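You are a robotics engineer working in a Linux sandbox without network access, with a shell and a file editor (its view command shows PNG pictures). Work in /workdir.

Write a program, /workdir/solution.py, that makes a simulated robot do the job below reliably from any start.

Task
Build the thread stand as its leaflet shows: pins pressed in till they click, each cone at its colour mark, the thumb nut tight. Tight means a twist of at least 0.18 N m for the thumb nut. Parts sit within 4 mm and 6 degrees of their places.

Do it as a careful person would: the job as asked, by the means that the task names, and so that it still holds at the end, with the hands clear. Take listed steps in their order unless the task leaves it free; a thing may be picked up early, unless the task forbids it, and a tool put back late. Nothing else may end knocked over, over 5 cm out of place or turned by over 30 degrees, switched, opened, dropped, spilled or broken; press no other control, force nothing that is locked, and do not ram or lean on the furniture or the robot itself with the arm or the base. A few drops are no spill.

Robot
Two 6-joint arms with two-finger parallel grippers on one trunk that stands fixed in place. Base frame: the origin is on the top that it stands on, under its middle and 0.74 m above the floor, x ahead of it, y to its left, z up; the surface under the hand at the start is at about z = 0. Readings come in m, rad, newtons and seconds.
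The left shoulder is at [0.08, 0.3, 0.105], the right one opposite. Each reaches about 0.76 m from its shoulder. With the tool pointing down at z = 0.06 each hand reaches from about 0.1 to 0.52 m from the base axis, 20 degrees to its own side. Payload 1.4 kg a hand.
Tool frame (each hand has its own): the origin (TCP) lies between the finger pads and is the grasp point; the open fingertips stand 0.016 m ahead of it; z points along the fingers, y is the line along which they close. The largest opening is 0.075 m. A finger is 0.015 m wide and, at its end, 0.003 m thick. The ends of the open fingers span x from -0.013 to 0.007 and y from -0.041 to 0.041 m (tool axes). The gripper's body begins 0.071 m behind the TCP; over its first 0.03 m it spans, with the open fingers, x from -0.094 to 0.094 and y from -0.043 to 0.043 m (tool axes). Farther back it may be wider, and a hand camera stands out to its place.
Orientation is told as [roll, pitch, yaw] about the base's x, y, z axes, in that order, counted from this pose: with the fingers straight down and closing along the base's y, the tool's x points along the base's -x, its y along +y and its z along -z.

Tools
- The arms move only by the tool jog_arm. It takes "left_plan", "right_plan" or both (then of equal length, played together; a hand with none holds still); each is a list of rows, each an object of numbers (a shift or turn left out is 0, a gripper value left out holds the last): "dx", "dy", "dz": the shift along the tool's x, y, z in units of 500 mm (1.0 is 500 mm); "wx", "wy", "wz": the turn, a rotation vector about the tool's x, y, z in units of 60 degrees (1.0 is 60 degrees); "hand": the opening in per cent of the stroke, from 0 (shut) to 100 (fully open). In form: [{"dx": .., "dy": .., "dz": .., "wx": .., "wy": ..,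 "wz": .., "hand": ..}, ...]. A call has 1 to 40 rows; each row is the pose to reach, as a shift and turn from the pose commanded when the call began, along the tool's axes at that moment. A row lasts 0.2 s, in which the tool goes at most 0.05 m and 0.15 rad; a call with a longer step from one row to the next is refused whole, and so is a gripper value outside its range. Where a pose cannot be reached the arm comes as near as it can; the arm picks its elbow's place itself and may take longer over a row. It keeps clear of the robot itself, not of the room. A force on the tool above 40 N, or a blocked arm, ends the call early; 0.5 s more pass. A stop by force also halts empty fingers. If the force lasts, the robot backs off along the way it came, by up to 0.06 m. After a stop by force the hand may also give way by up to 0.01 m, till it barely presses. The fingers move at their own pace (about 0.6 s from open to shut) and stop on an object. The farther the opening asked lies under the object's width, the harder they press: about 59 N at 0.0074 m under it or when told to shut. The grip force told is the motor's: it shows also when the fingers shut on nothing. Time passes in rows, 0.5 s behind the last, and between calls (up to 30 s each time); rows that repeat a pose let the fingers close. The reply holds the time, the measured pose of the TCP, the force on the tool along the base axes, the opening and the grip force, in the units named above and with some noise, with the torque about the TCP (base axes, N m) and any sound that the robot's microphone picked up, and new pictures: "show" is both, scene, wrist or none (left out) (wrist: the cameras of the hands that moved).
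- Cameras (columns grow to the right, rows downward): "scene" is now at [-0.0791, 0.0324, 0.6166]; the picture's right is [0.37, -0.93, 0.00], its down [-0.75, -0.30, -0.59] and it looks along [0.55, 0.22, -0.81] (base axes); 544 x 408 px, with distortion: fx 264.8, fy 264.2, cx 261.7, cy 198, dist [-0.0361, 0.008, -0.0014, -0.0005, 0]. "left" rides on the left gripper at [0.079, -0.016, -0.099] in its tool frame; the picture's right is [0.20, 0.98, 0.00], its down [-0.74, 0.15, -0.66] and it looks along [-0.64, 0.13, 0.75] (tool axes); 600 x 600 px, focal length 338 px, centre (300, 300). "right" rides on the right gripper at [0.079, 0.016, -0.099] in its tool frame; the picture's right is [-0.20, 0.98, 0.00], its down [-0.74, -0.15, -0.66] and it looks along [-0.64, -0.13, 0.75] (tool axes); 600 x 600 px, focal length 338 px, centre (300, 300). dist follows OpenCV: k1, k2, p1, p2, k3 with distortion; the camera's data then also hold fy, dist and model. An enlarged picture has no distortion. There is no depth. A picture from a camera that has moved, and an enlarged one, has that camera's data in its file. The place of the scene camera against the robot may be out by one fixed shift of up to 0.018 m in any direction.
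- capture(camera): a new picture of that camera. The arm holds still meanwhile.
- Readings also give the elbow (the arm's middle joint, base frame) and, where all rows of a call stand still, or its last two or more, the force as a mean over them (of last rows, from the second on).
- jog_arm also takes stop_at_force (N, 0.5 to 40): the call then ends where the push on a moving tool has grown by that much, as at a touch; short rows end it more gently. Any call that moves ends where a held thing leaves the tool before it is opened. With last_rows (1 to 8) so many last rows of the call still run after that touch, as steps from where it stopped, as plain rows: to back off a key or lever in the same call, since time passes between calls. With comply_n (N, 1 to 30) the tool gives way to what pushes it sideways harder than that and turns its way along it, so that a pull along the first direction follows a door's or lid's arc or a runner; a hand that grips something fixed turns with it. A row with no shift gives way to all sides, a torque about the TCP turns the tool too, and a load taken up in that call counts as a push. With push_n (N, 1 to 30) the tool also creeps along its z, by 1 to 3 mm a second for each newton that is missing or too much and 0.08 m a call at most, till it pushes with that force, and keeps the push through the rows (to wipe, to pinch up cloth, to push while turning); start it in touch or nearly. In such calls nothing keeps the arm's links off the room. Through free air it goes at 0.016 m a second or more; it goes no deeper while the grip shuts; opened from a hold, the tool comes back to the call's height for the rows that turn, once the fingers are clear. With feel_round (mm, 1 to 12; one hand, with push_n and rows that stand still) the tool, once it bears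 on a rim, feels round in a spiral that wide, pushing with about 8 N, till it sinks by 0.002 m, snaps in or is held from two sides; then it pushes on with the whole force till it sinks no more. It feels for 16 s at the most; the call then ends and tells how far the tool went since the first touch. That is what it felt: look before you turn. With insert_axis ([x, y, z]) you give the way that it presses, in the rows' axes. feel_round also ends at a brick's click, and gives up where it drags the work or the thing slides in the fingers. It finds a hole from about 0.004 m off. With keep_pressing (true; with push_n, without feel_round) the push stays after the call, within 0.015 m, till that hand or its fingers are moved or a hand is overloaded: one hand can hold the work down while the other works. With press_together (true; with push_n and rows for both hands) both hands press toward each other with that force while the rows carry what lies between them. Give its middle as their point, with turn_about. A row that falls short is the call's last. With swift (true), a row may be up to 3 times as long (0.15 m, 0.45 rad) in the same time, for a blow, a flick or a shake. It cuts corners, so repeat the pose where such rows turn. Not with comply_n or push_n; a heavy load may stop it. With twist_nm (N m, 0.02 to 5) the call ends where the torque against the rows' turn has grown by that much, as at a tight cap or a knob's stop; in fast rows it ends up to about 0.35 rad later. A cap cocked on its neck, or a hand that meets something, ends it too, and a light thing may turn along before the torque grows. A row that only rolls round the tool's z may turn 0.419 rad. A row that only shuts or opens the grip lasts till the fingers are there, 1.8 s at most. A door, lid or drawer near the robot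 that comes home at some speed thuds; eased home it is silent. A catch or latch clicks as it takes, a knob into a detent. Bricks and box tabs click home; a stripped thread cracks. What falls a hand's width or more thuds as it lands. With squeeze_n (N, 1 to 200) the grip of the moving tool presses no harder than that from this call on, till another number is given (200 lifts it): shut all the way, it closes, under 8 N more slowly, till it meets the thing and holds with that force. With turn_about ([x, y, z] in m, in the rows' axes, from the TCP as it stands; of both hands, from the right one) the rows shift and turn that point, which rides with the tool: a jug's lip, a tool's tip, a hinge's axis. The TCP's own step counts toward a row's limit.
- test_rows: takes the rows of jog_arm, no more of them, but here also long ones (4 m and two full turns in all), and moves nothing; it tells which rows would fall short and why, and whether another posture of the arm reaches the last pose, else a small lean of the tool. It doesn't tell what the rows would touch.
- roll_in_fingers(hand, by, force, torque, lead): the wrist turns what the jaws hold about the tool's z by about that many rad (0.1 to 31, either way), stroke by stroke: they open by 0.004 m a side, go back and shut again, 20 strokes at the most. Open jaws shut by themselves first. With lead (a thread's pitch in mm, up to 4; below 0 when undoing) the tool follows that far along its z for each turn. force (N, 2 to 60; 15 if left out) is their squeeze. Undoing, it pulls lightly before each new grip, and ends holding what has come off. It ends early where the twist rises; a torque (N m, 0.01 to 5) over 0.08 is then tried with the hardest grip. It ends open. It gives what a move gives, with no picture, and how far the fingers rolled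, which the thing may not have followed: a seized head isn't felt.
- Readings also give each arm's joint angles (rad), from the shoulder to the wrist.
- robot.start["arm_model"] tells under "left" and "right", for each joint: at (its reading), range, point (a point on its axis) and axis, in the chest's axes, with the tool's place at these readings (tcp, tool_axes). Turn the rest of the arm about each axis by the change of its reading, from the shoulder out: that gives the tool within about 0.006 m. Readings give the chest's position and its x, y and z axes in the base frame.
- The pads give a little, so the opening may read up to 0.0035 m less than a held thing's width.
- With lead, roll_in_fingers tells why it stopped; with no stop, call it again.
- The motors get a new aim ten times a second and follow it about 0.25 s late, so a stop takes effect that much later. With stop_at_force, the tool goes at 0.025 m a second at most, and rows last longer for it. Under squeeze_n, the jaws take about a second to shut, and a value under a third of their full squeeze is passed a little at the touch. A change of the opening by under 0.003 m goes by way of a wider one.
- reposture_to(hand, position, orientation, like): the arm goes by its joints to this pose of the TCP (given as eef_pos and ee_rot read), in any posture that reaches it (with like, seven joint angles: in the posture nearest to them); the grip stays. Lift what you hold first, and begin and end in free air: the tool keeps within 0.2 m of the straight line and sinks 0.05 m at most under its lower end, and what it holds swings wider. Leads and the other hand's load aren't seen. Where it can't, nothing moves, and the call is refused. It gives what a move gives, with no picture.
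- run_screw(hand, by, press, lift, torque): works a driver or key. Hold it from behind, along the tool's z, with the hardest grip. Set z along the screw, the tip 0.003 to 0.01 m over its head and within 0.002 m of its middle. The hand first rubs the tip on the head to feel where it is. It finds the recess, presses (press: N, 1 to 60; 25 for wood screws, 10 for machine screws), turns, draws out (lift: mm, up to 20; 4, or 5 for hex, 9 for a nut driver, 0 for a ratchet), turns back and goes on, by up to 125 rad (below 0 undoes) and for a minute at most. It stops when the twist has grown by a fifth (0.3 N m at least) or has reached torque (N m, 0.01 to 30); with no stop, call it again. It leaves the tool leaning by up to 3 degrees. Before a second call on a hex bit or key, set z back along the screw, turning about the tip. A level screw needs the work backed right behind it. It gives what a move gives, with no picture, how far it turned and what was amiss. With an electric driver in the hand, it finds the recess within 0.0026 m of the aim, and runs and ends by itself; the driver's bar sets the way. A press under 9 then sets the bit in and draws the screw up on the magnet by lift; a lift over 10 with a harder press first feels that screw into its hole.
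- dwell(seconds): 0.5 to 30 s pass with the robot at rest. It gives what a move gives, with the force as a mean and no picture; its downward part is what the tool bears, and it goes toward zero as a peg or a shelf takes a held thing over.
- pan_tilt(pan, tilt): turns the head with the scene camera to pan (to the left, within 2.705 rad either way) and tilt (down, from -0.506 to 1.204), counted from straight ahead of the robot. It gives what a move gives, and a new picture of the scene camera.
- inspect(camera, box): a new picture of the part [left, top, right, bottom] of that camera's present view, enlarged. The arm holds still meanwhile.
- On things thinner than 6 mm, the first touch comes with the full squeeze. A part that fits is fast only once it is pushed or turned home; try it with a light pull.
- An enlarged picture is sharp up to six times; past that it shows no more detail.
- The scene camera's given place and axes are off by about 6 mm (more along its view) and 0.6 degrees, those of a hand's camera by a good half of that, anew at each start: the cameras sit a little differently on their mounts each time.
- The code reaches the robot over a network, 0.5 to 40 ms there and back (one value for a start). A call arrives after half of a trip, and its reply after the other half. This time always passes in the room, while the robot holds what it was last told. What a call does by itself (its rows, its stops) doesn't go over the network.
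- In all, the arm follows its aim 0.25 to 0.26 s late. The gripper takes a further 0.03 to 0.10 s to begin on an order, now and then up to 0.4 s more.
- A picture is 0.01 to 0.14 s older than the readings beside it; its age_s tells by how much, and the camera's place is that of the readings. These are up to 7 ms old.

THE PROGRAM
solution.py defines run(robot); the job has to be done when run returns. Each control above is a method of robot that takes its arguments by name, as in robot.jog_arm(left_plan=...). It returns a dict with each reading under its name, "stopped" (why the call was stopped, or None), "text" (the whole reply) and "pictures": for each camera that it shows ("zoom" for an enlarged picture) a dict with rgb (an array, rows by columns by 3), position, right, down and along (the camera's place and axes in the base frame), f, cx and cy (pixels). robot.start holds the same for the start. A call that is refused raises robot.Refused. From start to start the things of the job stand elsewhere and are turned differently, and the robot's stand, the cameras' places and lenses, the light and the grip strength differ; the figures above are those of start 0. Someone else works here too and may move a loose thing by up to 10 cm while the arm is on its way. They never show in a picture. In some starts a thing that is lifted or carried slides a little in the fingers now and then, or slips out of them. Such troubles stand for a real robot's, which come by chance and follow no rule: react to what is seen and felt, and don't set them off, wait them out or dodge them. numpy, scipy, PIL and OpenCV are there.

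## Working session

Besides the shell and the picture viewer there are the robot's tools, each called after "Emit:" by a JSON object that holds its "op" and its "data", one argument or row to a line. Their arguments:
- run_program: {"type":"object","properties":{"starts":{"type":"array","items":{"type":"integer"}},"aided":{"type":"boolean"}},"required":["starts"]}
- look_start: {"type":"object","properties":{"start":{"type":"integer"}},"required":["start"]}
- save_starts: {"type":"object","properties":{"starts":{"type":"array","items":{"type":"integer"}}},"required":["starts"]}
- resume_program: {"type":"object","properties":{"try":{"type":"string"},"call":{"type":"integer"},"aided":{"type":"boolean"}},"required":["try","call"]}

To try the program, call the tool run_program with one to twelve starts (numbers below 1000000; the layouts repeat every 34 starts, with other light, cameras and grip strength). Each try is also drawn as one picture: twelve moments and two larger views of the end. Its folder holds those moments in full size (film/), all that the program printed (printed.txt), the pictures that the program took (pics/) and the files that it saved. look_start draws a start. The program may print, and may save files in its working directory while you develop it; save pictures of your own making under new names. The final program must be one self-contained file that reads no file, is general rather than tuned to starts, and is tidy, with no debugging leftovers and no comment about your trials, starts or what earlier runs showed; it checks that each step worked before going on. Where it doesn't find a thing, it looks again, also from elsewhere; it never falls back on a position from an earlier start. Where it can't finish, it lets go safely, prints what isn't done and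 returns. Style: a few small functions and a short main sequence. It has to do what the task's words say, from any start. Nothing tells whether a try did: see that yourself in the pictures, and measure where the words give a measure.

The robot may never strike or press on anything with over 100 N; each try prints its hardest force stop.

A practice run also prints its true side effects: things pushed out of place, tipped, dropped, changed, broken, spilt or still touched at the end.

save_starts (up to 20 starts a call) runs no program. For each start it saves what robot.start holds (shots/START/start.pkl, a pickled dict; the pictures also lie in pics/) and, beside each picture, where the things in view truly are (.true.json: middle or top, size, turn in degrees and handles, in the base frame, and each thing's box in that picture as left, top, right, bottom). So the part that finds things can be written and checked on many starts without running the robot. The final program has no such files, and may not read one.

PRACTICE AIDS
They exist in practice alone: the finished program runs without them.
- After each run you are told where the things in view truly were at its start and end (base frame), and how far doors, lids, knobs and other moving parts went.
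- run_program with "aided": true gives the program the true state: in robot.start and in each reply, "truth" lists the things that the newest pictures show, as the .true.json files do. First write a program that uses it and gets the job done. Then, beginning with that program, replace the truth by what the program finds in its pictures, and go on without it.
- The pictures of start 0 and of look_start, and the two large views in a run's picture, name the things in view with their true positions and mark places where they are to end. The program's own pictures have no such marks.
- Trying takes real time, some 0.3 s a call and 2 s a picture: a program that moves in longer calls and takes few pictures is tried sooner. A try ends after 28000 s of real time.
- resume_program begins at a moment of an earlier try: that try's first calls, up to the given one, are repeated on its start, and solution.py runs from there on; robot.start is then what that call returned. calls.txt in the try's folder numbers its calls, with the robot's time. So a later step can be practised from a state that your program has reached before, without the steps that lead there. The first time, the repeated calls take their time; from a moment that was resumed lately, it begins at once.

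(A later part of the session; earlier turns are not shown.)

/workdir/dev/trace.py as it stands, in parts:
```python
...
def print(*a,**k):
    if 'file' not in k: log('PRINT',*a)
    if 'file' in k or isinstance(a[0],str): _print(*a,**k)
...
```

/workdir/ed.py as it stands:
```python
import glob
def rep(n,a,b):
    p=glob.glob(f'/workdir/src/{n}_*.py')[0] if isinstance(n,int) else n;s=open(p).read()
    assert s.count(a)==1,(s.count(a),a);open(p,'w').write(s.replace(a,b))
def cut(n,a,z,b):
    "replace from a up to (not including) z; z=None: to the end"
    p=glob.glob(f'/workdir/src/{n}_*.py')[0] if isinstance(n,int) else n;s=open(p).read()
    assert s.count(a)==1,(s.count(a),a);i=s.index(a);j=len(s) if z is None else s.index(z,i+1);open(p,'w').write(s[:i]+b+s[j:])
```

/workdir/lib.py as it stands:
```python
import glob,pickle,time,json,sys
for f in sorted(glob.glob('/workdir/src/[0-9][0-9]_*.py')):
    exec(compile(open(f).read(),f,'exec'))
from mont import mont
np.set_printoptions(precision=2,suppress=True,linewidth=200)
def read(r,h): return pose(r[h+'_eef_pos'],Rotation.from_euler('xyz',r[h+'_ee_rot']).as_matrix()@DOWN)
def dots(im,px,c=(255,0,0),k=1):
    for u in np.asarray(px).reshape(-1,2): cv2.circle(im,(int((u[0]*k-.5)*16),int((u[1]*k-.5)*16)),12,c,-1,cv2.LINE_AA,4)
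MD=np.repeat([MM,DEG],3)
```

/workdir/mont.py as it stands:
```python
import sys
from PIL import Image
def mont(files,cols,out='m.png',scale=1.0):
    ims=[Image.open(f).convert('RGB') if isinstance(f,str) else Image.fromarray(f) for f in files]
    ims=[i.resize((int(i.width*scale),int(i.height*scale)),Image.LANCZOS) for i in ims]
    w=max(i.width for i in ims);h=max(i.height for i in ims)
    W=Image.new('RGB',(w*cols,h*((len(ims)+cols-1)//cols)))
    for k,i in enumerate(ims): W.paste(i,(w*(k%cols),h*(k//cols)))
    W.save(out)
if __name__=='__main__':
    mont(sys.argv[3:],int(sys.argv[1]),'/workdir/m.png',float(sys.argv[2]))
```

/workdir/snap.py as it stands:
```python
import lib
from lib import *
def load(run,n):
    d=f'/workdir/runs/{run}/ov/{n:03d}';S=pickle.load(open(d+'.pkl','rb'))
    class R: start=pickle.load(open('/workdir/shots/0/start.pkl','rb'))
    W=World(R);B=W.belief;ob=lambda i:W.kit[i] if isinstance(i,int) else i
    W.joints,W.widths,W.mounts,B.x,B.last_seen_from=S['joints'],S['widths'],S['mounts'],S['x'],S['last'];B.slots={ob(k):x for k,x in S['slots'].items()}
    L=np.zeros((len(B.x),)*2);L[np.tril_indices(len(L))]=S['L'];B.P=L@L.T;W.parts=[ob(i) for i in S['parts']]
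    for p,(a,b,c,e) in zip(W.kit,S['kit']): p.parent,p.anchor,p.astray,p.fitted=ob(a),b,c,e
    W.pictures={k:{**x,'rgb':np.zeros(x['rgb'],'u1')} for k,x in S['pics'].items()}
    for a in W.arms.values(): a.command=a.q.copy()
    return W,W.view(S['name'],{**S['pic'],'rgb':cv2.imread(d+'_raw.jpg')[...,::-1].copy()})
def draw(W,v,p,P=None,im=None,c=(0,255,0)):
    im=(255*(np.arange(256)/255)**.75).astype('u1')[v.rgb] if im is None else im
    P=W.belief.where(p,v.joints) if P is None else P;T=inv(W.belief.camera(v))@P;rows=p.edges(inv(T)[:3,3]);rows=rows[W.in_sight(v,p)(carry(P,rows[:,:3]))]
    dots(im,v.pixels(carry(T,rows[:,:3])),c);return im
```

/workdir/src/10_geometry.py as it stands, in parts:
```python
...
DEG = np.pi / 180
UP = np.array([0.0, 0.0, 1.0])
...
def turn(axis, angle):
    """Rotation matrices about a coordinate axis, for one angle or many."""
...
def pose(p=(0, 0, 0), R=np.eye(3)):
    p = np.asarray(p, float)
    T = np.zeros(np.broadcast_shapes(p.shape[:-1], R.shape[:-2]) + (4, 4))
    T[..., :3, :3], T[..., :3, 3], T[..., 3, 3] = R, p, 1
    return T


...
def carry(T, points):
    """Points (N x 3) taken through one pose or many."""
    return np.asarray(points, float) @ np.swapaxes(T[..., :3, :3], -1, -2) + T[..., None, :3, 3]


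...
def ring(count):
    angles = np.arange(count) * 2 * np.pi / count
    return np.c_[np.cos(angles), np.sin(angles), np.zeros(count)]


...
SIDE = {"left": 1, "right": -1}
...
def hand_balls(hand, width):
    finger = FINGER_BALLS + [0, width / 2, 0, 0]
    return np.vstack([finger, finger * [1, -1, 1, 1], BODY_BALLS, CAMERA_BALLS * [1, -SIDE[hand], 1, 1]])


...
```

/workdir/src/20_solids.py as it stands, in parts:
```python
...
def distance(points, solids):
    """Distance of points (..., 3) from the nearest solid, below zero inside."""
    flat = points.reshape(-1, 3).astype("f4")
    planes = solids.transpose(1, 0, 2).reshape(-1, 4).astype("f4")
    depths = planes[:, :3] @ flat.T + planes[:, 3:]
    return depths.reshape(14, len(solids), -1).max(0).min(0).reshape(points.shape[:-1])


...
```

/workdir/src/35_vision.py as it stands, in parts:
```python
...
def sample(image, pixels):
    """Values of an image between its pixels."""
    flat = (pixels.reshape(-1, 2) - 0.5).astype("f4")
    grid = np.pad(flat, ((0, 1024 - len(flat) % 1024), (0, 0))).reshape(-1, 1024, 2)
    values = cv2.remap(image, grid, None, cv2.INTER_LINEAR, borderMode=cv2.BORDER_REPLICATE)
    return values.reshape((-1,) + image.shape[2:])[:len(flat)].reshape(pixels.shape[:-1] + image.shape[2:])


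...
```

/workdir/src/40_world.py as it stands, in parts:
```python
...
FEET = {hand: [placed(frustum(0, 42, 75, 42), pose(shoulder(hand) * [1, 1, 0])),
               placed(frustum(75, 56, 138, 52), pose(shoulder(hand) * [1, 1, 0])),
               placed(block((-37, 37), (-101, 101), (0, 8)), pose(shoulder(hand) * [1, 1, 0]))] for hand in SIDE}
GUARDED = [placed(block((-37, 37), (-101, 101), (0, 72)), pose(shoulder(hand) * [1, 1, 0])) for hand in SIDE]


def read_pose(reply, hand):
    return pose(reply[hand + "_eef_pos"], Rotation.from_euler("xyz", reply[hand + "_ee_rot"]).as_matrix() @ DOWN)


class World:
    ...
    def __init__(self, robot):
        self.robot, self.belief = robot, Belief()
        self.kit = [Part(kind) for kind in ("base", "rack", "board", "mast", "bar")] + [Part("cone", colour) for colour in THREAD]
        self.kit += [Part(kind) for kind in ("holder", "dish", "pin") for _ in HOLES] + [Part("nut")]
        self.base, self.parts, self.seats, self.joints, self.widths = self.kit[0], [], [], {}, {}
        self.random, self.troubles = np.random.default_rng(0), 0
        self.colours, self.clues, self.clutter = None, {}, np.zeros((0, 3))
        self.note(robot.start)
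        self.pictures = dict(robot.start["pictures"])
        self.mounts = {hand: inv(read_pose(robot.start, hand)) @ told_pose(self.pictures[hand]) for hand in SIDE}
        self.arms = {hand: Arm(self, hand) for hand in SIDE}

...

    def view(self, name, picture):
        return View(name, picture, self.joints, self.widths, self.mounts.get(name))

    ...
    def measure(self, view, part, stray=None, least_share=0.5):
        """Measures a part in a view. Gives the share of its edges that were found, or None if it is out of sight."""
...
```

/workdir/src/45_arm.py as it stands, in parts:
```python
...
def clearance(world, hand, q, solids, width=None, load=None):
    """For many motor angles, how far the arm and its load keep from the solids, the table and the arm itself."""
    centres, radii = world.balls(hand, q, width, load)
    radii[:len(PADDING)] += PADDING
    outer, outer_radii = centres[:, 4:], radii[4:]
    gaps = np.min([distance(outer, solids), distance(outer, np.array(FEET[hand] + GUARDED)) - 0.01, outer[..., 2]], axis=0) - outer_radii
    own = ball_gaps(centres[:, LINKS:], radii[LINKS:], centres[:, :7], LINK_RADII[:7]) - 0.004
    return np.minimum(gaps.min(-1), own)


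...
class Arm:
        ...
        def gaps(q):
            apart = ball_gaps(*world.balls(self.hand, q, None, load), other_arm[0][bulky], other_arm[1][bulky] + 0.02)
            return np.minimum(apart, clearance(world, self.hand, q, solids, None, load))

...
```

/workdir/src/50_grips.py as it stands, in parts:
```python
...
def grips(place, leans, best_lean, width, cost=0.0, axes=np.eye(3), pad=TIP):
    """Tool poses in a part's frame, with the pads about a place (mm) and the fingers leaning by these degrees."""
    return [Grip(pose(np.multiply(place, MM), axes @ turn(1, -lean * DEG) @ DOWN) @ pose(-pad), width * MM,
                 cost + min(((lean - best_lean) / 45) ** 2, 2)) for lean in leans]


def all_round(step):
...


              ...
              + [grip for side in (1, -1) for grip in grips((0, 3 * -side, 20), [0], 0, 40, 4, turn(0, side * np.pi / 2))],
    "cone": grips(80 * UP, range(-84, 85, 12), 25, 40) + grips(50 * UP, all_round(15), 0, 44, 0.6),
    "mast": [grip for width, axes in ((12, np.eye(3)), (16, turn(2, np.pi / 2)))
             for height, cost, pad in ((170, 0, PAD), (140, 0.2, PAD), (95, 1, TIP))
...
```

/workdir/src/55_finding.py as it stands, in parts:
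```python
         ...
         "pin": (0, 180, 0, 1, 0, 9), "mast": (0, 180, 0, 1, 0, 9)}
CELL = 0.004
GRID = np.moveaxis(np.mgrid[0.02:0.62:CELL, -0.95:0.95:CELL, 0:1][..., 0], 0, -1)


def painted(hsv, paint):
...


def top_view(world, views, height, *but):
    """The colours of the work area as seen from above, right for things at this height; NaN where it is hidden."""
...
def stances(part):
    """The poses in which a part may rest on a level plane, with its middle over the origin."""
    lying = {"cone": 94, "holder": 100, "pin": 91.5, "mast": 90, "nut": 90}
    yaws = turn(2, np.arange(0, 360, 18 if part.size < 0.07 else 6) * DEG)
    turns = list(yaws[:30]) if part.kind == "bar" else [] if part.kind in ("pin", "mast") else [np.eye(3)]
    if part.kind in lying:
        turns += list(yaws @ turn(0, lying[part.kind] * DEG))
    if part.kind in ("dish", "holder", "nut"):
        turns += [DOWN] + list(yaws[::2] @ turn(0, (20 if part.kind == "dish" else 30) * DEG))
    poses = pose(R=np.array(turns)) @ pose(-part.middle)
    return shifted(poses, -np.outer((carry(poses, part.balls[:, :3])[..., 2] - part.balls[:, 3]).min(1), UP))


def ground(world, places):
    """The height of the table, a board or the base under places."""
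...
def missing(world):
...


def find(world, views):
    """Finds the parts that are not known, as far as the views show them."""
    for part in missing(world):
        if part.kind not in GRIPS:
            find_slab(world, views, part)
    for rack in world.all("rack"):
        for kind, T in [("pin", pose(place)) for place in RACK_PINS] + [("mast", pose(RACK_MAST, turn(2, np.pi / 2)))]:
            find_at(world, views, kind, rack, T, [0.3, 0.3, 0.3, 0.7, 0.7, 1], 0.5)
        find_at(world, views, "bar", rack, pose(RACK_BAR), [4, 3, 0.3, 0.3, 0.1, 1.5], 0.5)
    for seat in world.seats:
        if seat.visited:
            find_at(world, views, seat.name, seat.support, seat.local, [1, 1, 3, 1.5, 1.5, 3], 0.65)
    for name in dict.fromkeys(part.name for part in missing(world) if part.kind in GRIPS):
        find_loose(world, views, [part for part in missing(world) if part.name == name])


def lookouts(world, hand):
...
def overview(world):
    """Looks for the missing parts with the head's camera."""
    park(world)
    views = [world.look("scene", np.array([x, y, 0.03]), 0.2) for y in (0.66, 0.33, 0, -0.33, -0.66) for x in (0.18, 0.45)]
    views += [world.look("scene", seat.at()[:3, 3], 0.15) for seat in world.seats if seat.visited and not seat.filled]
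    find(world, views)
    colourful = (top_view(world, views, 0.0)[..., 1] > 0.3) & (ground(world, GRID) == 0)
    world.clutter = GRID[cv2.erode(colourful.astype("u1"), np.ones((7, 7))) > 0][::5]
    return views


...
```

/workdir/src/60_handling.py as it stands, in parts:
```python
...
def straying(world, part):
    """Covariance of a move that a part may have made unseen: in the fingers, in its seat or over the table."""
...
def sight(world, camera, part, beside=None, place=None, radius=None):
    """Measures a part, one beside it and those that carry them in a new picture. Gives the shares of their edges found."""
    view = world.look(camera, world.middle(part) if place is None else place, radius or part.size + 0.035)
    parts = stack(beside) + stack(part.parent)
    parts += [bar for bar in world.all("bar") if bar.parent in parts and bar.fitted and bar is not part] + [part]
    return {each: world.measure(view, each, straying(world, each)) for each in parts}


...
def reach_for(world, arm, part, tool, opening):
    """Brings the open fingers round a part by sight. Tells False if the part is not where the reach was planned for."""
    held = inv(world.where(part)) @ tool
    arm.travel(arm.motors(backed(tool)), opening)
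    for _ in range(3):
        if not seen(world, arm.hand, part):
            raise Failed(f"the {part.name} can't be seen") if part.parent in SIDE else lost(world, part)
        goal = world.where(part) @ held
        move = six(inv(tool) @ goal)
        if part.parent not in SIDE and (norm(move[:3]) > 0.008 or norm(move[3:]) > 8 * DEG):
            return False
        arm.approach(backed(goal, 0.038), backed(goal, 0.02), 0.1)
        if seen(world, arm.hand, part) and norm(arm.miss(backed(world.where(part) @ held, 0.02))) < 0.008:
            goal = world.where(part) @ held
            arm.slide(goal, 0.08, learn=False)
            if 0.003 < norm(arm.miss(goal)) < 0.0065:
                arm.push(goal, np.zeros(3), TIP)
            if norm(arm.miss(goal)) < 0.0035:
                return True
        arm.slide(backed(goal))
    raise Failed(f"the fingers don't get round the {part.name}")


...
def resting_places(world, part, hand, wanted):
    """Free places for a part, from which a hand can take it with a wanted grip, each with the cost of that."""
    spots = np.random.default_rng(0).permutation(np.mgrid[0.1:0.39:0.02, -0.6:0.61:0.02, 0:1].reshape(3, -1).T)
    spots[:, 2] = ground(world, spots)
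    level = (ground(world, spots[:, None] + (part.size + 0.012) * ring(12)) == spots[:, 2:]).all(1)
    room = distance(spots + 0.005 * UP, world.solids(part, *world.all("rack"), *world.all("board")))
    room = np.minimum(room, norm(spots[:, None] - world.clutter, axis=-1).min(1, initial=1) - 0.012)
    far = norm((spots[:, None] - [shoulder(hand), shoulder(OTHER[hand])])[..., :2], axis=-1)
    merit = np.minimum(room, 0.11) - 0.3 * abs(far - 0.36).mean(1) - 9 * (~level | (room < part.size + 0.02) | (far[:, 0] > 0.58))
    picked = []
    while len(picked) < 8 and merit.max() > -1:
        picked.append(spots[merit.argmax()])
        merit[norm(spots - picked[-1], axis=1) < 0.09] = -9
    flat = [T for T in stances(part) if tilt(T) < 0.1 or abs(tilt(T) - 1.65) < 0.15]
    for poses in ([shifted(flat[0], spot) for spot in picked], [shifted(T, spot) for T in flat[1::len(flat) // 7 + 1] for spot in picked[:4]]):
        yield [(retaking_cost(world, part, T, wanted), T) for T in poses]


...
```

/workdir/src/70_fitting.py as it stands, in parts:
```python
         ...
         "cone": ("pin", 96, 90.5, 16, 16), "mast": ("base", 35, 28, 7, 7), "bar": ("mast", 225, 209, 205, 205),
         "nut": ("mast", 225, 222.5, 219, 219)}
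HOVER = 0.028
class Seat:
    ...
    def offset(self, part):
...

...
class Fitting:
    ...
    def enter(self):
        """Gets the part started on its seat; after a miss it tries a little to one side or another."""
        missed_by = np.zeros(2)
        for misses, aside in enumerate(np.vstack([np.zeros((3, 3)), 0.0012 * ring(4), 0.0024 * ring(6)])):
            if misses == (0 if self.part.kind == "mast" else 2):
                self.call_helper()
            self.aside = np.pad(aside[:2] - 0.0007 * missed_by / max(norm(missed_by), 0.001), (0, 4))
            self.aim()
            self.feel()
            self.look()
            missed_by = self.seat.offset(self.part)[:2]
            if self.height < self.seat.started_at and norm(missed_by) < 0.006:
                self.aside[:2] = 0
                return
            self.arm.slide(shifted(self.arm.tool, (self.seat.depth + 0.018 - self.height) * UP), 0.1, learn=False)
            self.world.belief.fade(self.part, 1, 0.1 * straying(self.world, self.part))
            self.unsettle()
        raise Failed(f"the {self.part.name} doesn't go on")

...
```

View /workdir/m.png

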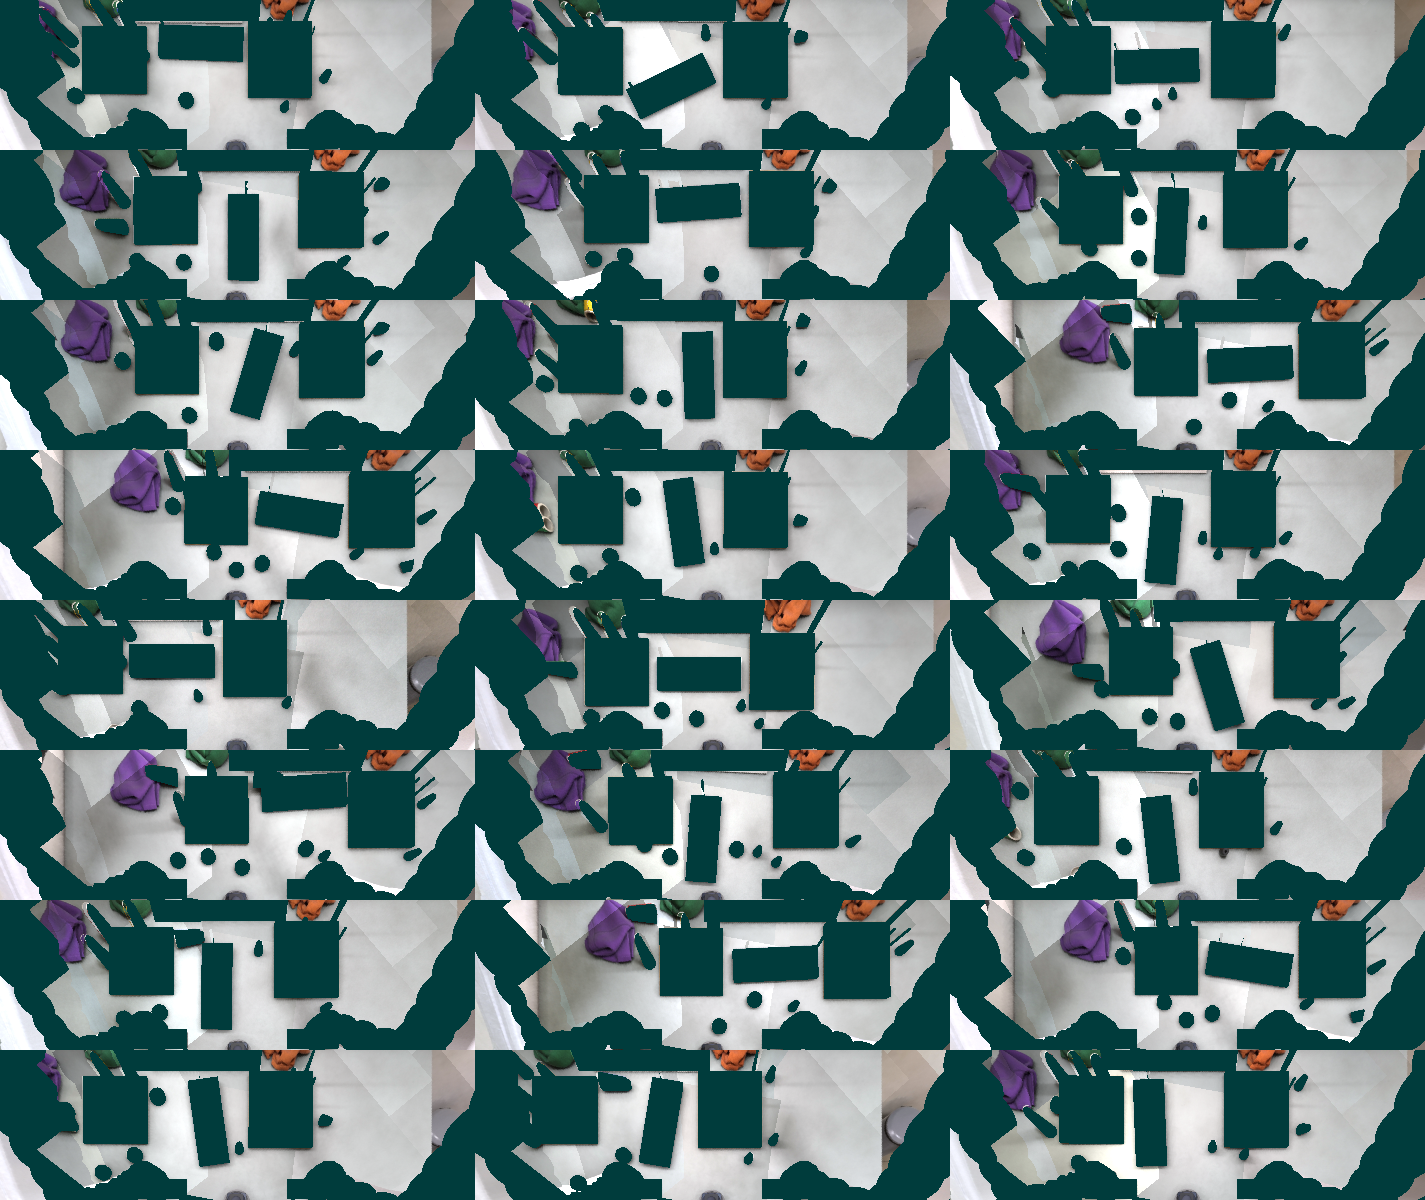

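```bash
cd /workdir && for r in 024_start40 024_start42; do grep -n "FOUND.*cone" runs/$r/log.txt | cut -c1-150; done; grep -n "take .* cone\|grasp.*cone" runs/024_start40/log.txt | head -20;  grep -n "take .* cone\|grasp.*cone" runs/024_start42/log.txt | head -20; cat runs/024_start40/printed.txt | tail -5
```

```text
103:  32.4   FOUND yellow cone [427.3 352.9  66.5] tilt 0 TRUE [420. 369.  67.] tilt 0 yaw -115.0 est-true [  7.3 -16.1   1.5]
105:  32.4   FOUND green cone [330.1 579.4  26.5] tilt 93 TRUE [323. 600.  23.] tilt 92 yaw -10.0 est-true [  7.3 -18.6   3.4]
107:  32.4   FOUND red cone [443.1 442.   66. ] tilt 0 TRUE [436. 459.  67.] tilt 0 yaw 122.0 est-true [  7.1 -17.    1. ]
109:  32.4   FOUND blue cone [413.8 275.3  66.2] tilt 1 TRUE [408. 292.  67.] tilt 0 yaw 90.0 est-true [  5.8 -16.7   1.2]
103:  32.2   FOUND yellow cone [426.   94.9  66.1] tilt 0 TRUE [429.  87.  67.] tilt 0 yaw -36.0 est-true [-3.   8.   1.1]
105:  32.2   FOUND green cone [328.2 204.7  66. ] tilt 1 TRUE [332. 198.  67.] tilt 0 yaw 4.0 est-true [-3.8  6.7  1. ]
109:  46.4   FOUND blue cone [ 471.4 -109.8   31.6] tilt 94 TRUE [ 463. -121.   40.] tilt 94 yaw -13.0 est-true [ 8.4  9.2 -8.6]
183: 167.4   FOUND red cone [484.1 281.2  35.8] tilt 80 TRUE [485. 284.  34.] tilt 79 yaw 167.0 est-true [-0.8 -0.9  2.1]
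769: 677.3 take left blue cone
777: 698.0 grasp left blue cone
819: 726.9 take left red cone
827: 741.0 grasp left red cone
876: 776.7 take left green cone
884: 792.0 grasp left green cone
925: 825.4 take left yellow cone
936: 841.8 grasp left yellow cone
191: 176.7 take right blue cone
200: 198.6 grasp right blue cone
833: 786.0 take right blue cone
841: 798.6 grasp right blue cone
883: 826.8 take left red cone
928: 905.5  FAIL in take found no way to take the red cone
929: 905.5  FAIL in by_table found no way to take the red cone
930: 905.5  FAIL in advance found no way to take the red cone
931: 905.5 PRINT Trouble with the red cone: found no way to take the red cone.
936: 905.5 take left red cone
974: 954.9 take left red cone
1000: 995.9  FAIL in take the fingers don't get round the red cone
1006: 995.9 take right green cone
1020:1028.8 grasp right green cone
1073:1071.7 take right yellow cone
1081:1084.9 grasp right yellow cone
1132:1121.3 take left red cone
1143:1146.4  FAIL in take found no way to take the red cone
1144:1146.4  FAIL in by_table found no way to take the red cone
1145:1146.4  FAIL in advance found no way to take the red cone
The thread stand is built.
clock 1380
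```

```bash
cd /workdir && sed -n 876,890p runs/024_start40/log.txt | cut -c1-120;  sed -n 883,928p runs/024_start42/log.txt | grep -v travel | cut -c1-120 | head -40; grep -n "grasp left red cone" runs/024_start42/log.txt
```

```text
 776.7 take left green cone
 776.7 travel right
 776.7 reach_for left green cone
 776.7 travel left
 784.2   see#187 left green cone share 0.87 of 115 d [-0.9 -2.4 -0.6  0.3  0.1 -1.3]
 789.1   approach miss [ 1.2 -0.7  0. ] lead [ -9.1  29.4  15.7 -22.6  20.3 -13. ]
 789.1   see#188 left green cone share 0.77 of 112 d [-1.8 -0.  -1.4  0.2 -0.2  0.1]
 792.0   slide [  8.9  -5.  -18.7] miss [-0.6  0.4  1. ] lead [ -7.   28.3  12.7 -18.8 -23.8  -8.9] F [-1.9 -1.1  2.9] w
 792.0 grasp left green cone
 793.9   shut w 39.2 30.1
 796.0   slide [ 0.  0. 35.] miss [-1.4 -2.6  1.7] lead [ -1.3 -51.3 -14.9  20.9  -0.6  -2.2] F [ 0.4 -0.4 -6.2] w 39.2
 796.0   see#189 left green cone share 0.82 of 104 d [-2.4  0.8  0.1  2.2  0.3 -0.1]
 796.0 fit green cone
 796.0 travel right
 796.0 hover
 826.8 take left red cone
 833.4 reach_for left red cone
 841.2   see#189 left red cone share 0.80 of 140 d [-2.5 -4.8  2.1 -1.5  0.6 -3.4]
 846.3   approach miss [ 0.4  0.3 -1.4] lead [ -6.7  28.5  13.3 -23.1  16.9 -13.5]
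 846.3   see#190 left red cone share 0.77 of 139 d [ 0.8 -0.7 -2.1  0.7 -0.3 -1.1]
 849.0   slide [  8.1 -10.2 -18.8] miss [-0.7 -1.2 -6.8] lead [-11.8  37.9  18.8 -30.9 -10.9  -9.5] F [-2.   1.9  7.5] w
 850.8   slide [-20.1  19.   28.4] miss [-1.5 -0.6 -1.2] lead [  5.9 -33.6 -21.1  23.7 -12.7  16.1] F [ 2.1 -0.8 -4.3] w
 850.8   see#191 left red cone share 0.69 of 140 d [ 8.8  2.4 -6.3  2.2 -3.1 -0.6]
 850.8 reach_for left red cone
 852.8   see#192 left red cone share 0.74 of 143 d [ 2.5 -1.  -3.5  0.4 -0.8 -2.7]
 857.6   approach miss [-0.  -0.4  0.5] lead [ -7.3  21.3  20.9 -28.3  16.6 -18.9]
 857.6   see#193 left red cone share 0.86 of 153 d [-2.  -2.5 -0.3  1.4 -0.4  2.4]
 860.3   slide [  7.8  -9.6 -19.5] miss [-3.1 -2.  -6.5] lead [-10.5  37.5 -14.7 -21.4 -15.7 -11. ] F [-9.8 -2.2  2.6] w
 862.3   slide [-12.7  19.4  32. ] miss [-0.1  0.2 -0.4] lead [  7.4 -35.8 -19.9  20.8  15.8  14.6] F [ 0.9  0.2 -4.8] w
 862.3   see#194 left red cone share 0.73 of 140 d [-1.8  0.6 -1.3  1.8 -2.4  2.9]
 867.6   approach miss [-0.7  0.3  0.7] lead [ -6.1  31.5  10.5 -14.9 -19.7 -10.1]
 867.6   see#195 left red cone share 0.71 of 143 d [-0.7  0.7 -2.5 -0.2 -0.4 -2.3]
 870.6   slide [  2.5 -12.2 -15.9] miss [ 0.4 -2.6 -6.8] lead [-13.7 -25.   20.1 -37.  -18.8  -6.7] F [7.8 7.7 1.9] w 64
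 872.3   slide [-7.5 20.  31.3] miss [ 0.3  0.6 -0.7] lead [  9.  -32.3 -27.5  26.1  12.5  21.5] F [-0.1 -0.5 -4.3] w 64
 872.3   see#196 left red cone share 0.70 of 142 d [-1.5  0.8  0.3 -0.4 -0.3 -1.9]
 872.3 reach_for left red cone
 872.3   see#197 left red cone share 0.80 of 143 d [-0.1  0.4 -2.8 -0.5 -0.2 -4.1]
 877.9   approach miss [ 0.7 -0.4  0.8] lead [ -8.2  29.9   9.6 -18.2 -19.2 -11.5]
 877.9   see#198 left red cone share 0.76 of 139 d [-1.2 -0.  -0.9  0.4 -0.2  0.6]
 880.5   slide [  6.9 -11.7 -15.7] miss [ 1.4 -1.8 -6.2] lead [-13.7  41.1  16.1 -39.1 -15.7  -9.8] F [-3.4  1.2  6.1] w
 882.2   slide [-9.2 21.4 30.8] miss [-0.7 -1.  -0.6] lead [  5.2 -41.4 -16.4  17.8  17.9  12.7] F [ 2.  -0.6 -4.7] w 64
 882.2   see#199 left red cone share 0.80 of 141 d [-2.2 -1.  -3.5  0.4 -2.   4.3]
 882.2 reach_for left red cone
 883.8   see#200 left red cone share 0.79 of 143 d [-0.1  0.  -2.  -0.2 -0.3 -3.2]
 888.6   approach miss [-0.2  0.3 -0.2] lead [ -5.9  31.5  12.1 -17.6 -20.8 -13.3]
 888.6   see#201 left red cone share 0.81 of 139 d [-1.2 -1.2 -0.2  0.2 -0.1  0.6]
 891.3   slide [  5.2 -10.4 -18. ] miss [ 1.3 -2.3 -6.6] lead [-14.2  43.4  15.  -36.5 -15.9  -8.9] F [-3.2  2.8  6.7] w
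 893.1   slide [-7.3 21.1 30.9] miss [-0.1  0.1 -1. ] lead [  5.8 -31.6 -30.2  31.7  17.6  16.9] F [ 0.6 -0.8 -4.5] w 64
 893.1   see#202 left red cone share 0.77 of 142 d [-0.6  0.4  2.   0.6 -1.1 -3.8]
 898.0   approach miss [ 0.8 -0.2 -0.1] lead [ -7.8  27.8  18.2 -29.6 -19.6 -16.2]
 898.0   see#203 left red cone share 0.72 of 143 d [-1.3 -0.9 -1.8  0.1 -0.2 -2.3]
 901.7   slide [  6.3 -13.1 -17.1] miss [ 0.5 -3.9 -9.1] lead [-20.2  38.1  29.5 -56.2  -7.9  -5. ] F [-0.2  4.3  8. ] w
 903.4   slide [-11.   21.2  26.5] miss [-0.9  0.1 -0.9] lead [  6.2 -36.5 -21.3  24.8  19.7  19.2] F [ 0.6 -0.7 -5. ] w
 903.4   see#204 left red cone share 0.63 of 139 d [-1.6  1.3  2.5 -0.9 -3.5 -0.2]
 905.5   see#205 scene red cone share 0.77 of 169 d [ 0.7 -3.7 -1.4  0.4 -0.9  2.8]
1162:1165.1 grasp left red cone
```

```bash
cd /workdir && python3 mont.py 3 0.7 runs/024_start40/ov/{187,188,189}.jpg runs/024_start42/ov/{189,190,205}.jpg
```

```text
(no output)
```

View /workdir/m.png

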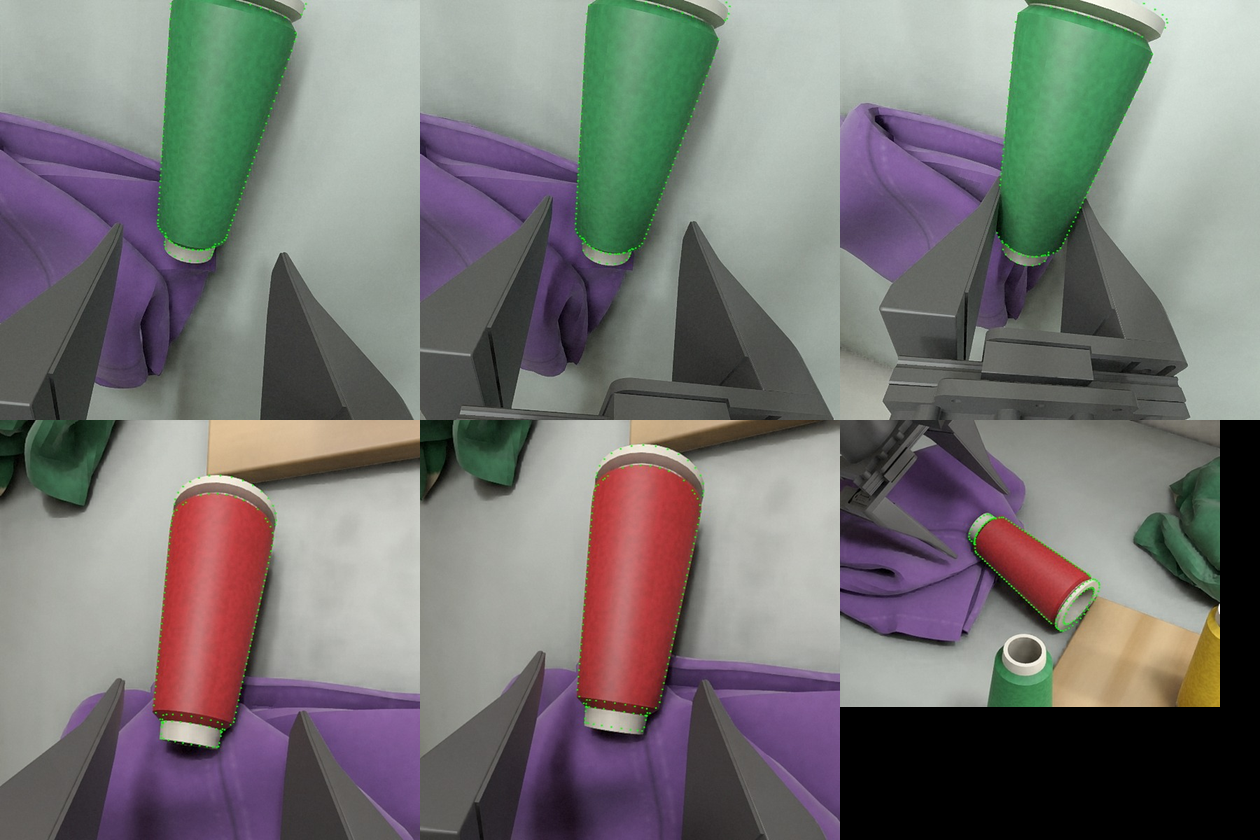

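```bash
cd /workdir && for r in runs/02[034]_*; do echo -n "${r#runs/} "; awk '/ fit nut/{f=1} f&&/ offset /{sub(/.*offset/,""); sub(/rot.*/,""); gsub(/ +/," "); o=$0} f&&/ lower$/{printf "ENTER%s ",o; l=1} f&&l&&/ height /{printf "h%s ",$3} f&&l&&/ slide /{sub(/.*miss/,""); sub(/lead.*/,""); gsub(/ +/," "); printf "m%s",$0} f&&/ let_go$/{f=0;l=0}' $r/log.txt; echo; done
```

```text
020_start10 
020_start13 
020_start17 
020_start18 
020_start22 
020_start27 
020_start28 ENTER [-0.4 0.3 0.6]  m [ 0.8 -0.3 -1.2] 
020_start29 ENTER [-1. -0.3 -0. ]  m [ 0.7 0.5 -1. ] 
020_start3 
020_start30 ENTER [ 0.4 0.5 -0.1]  m [ 0.8 0.4 -0.7] 
020_start33 ENTER [-0.6 -0.1 2. ]  m [ 0.2 0.3 -1.1] 
020_start4 
023_start37 ENTER [ 0.2 -0.1 -0. ]  m [ 0.2 1. -1.3] 
023_start38 ENTER [0.6 0.4 1. ]  m [ 1. 0.3 -0.9] 
023_start44 ENTER [-0.1 -0.6 0.5]  m [ 1.7 0.4 -1.3] 
023_start47 ENTER [-0.9 -1.4 1.1]  m [ 0.4 1.2 -0.8] 
023_start49 ENTER [-0.7 0.5 0. ]  m [ 1. 1.3 -0.7] 
023_start51 ENTER [-0.3 0.1 0.2]  m [ 1.8 0.1 -1. ] 
023_start52 ENTER [-0.2 0.1 -0.3]  m [ 1.4 -0.2 -0.8] 
023_start55 
023_start56 
023_start57 
023_start59 
023_start61 ENTER [ 0.6 -0. 0.1]  m [0.2 0.6 0.3] 
024_start39 ENTER [ 0.3 -0.3 -0.7]  m [ 1.1 1.1 -0.2] 
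024_start40 ENTER [-0.3 0.4 -0.1]  m [0.6 0.1 0.8] 
024_start41 ENTER [ 0.4 -0.8 0.1]  m [ 2.3 1.4 -1.1] 
024_start42 ENTER [0.3 0.8 0.9]  m [0.8 1.7 0.3] 
024_start43 ENTER [-2.4 -0.7 3.3]  m [ 0.4 0.6 -4.4] h3.5 h3.1 ENTER [ 0.8 0.2 -0. ]  m [1.1 0.3 1. ] 
024_start45 ENTER [ 0.7 -0.3 0.7]  m [0.3 0.3 0.1] 
024_start46 ENTER [-0.4 0.2 1.3]  m [-0.6 -0.4 0.3] 
024_start56 ENTER [ 0. 0.4 -0.1]  m [ 1. 1.2 -1. ] 
024_start57 
024_start59 ENTER [0.3 0.5 1.2]  m [ 1.7 1.8 -0.4] 
024_start68 ENTER [-0.5 0. -0.2]  m [ 0. 0.8 -0.9] 
024_start69 ENTER [ 0.3 -0.4 -0.7]  m [ 0.6 0.5 -0.1] 
```

```bash
cd /workdir && cat > e.py <<'E'
from ed import *
rep(55,'''CELL = 0.004
GRID = np.moveaxis(np.mgrid[0.02:0.62:CELL, -0.95:0.95:CELL, 0:1][..., 0], 0, -1)
''','''TILTS = {"cone": (0, 94, 72, 48, 20), "holder": (0, 100, 180, 30), "dish": (0, 180, 20), "nut": (0, 90, 180, 30),
         "pin": (91.5,), "mast": (90,), "bar": (0,)}
''')
rep(40,'''for hand in SIDE]


def read_pose''','''for hand in SIDE]
GUARDED = np.array(GUARDED + FEET["left"] + FEET["right"])
CELL = 0.004
GRID = np.moveaxis(np.mgrid[0.02:0.62:CELL, -0.95:0.95:CELL, 0:1][..., 0], 0, -1)


def read_pose''')
rep(40,'''        self.colours, self.clues, self.clutter = None, {}, np.zeros((0, 3))
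''','''        self.colours, self.clues = None, {}
        self.covered, self.bare = np.zeros((2, *GRID.shape[:2]), bool)
        self.heaps = np.zeros(GRID.shape[:2], "f4")
''')
rep(40,'''    def view(self, name, picture):''','''    def heap_height(self, places):
        """How high other things are taken to lie on the table at some places; lower after repeated trouble."""
        heights = sample(self.heaps, (places - GRID[0, 0])[..., 1::-1] / CELL + 0.5)
        return np.maximum(heights - 0.008 * self.troubles, 0)

    def view(self, name, picture):''')
rep(45,'''    gaps = np.min([distance(outer, solids), distance(outer, np.array(FEET[hand] + GUARDED)) - 0.01, outer[..., 2]], axis=0) - outer_radii
''','''    gaps = np.min([distance(outer, solids), distance(outer, GUARDED) - 0.01, outer[..., 2] - world.heap_height(outer)], axis=0)
''')
rep(45,"np.minimum(gaps.min(-1), own)","np.minimum((gaps - outer_radii).min(-1), own)")
cut(55,'''    lying = {"cone": 94''','''    poses = pose(R=np.array(turns))''','''    yaws, turns = turn(2, np.arange(0, 360, 18 if part.size < 0.07 else 6) * DEG), []
    for angle in TILTS[part.kind]:
        some = yaws[:30] if part.kind == "bar" else yaws[:1] if angle % 180 == 0 else yaws[::2] if angle < 40 else yaws
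        turns += list(some @ turn(0, angle * DEG))
''')
rep(55,'"""The poses in which a part may rest on a level plane, with its middle over the origin."""','"""The poses in which a part may stand, lie or lean on a level plane, with its middle over the origin."""')
cut(55,'''    colourful = (top_view''','''    return views''','')
rep(55,'''def find(world, views):
''','''def note_heaps(world, views):
    """Maps the colourful things on the table that don't belong to the job, as low heaps."""
    hsv, raised = top_view(world, views, 0.0), ground(world, GRID) > 0
    colourful = (hsv[..., 1] > 0.3) & ~raised & ~painted(hsv, "wood")
    for colour in [part.colour for part in missing(world) if part.colour]:
        colourful &= ~painted(hsv, colour)
    covered = cv2.morphologyEx(colourful.astype("u1"), cv2.MORPH_OPEN, np.ones((7, 7))) > 0
    bare = painted(hsv, "table") | raised
    world.covered, world.bare = covered | world.covered & ~bare, bare | world.bare & ~covered
    to_covered, to_bare = (cv2.distanceTransform((~mask).astype("u1"), cv2.DIST_L2, 3) for mask in (world.covered, world.bare))
    world.heaps = np.clip(0.03 + 2 * CELL * (np.minimum(to_bare, 12) - to_covered), 0, 0.055)


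def find(world, views):
''')
rep(55,'''if part.name == name])
''','''if part.name == name])
    note_heaps(world, views)
''')
rep(60,'''    return {each: world.measure(view, each, straying(world, each)) for each in parts}
''','''    shares = {each: world.measure(view, each, straying(world, each)) for each in parts}
    if part.parent is None and (shares[part] or 0) > 0.5:
        note_heaps(world, [view])
    return shares
''')
rep(60,'''        if part.parent not in SIDE and (norm(move[:3]) > 0.008 or norm(move[3:]) > 8 * DEG):
            return False
''','''        fingers = carry(goal, hand_balls(arm.hand, arm.width)[:, :3])
        sunk = (world.heap_height(fingers) > np.maximum(fingers[:, 2], 0.005)).any()
        if part.parent not in SIDE and (norm(move[:3]) > 0.008 or norm(move[3:]) > 8 * DEG or sunk):
            return False
''')
rep(60,"Tells False if the part is not where the reach was planned for.","Tells False if things don't lie as the reach was planned for.")
cut(60,'''    room = np.minimum(room, norm(spots''','''    far = norm''','''    level &= world.heap_height(spots[:, None] + (part.size + 0.03) * ring(12)).max(1) == 0
''')
rep(50,"+ grips(50 * UP, all_round(15), 0, 44, 0.6),","+ grips(50 * UP, all_round(15), 0, 44, 0.6)\n            + grips(27 * UP, all_round(30), 0, 47, 3),")
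rep(70,'225, 222.5, 219','225, 222, 219')
rep(70,"if self.height < self.seat.started_at and norm(missed_by) < 0.006:","if norm(self.seat.offset(self.part)) < self.seat.started_at and norm(missed_by) < 0.006:")
E
python3 e.py
cat > a.py <<'E'
from snap import *
import sys
ims=[]
def pic(W,V):
    hsv=top_view(W,V,0.0);bad=np.isnan(hsv[...,0])
    rgb=cv2.cvtColor(np.nan_to_num(hsv).astype('f4'),cv2.COLOR_HSV2RGB);rgb=(np.clip(rgb*.8,0,1)*255).astype('u1');rgb[bad]=(0,60,60)
    for h,c in((0.001,(255,255,0)),(0.04,(255,0,0))):
        m=(W.heaps>h).astype('u1');rgb[(m-cv2.erode(m,np.ones((3,3))))>0]=c
    return rgb[::-1,::-1]
if __name__=='__main__':
  for run in sys.argv[1:]:
    W,_=load(run,34)
    V=[load(run,n)[1] for n in range(1,11)]
    t=time.time();note_heaps(W,V);t=time.time()-t
    ims.append(pic(W,V))
  print(t)
  while len(ims)%3: ims.append(ims[0]*0)
  cv2.imwrite('m.png',np.vstack([np.hstack(ims[i:i+3]) for i in range(0,len(ims),3)])[...,::-1])
E
export OMP_NUM_THREADS=1 OPENBLAS_NUM_THREADS=1; python3 a.py $(ls runs | grep -E '^02[34]_')
```

```text
0.682410478591919
```

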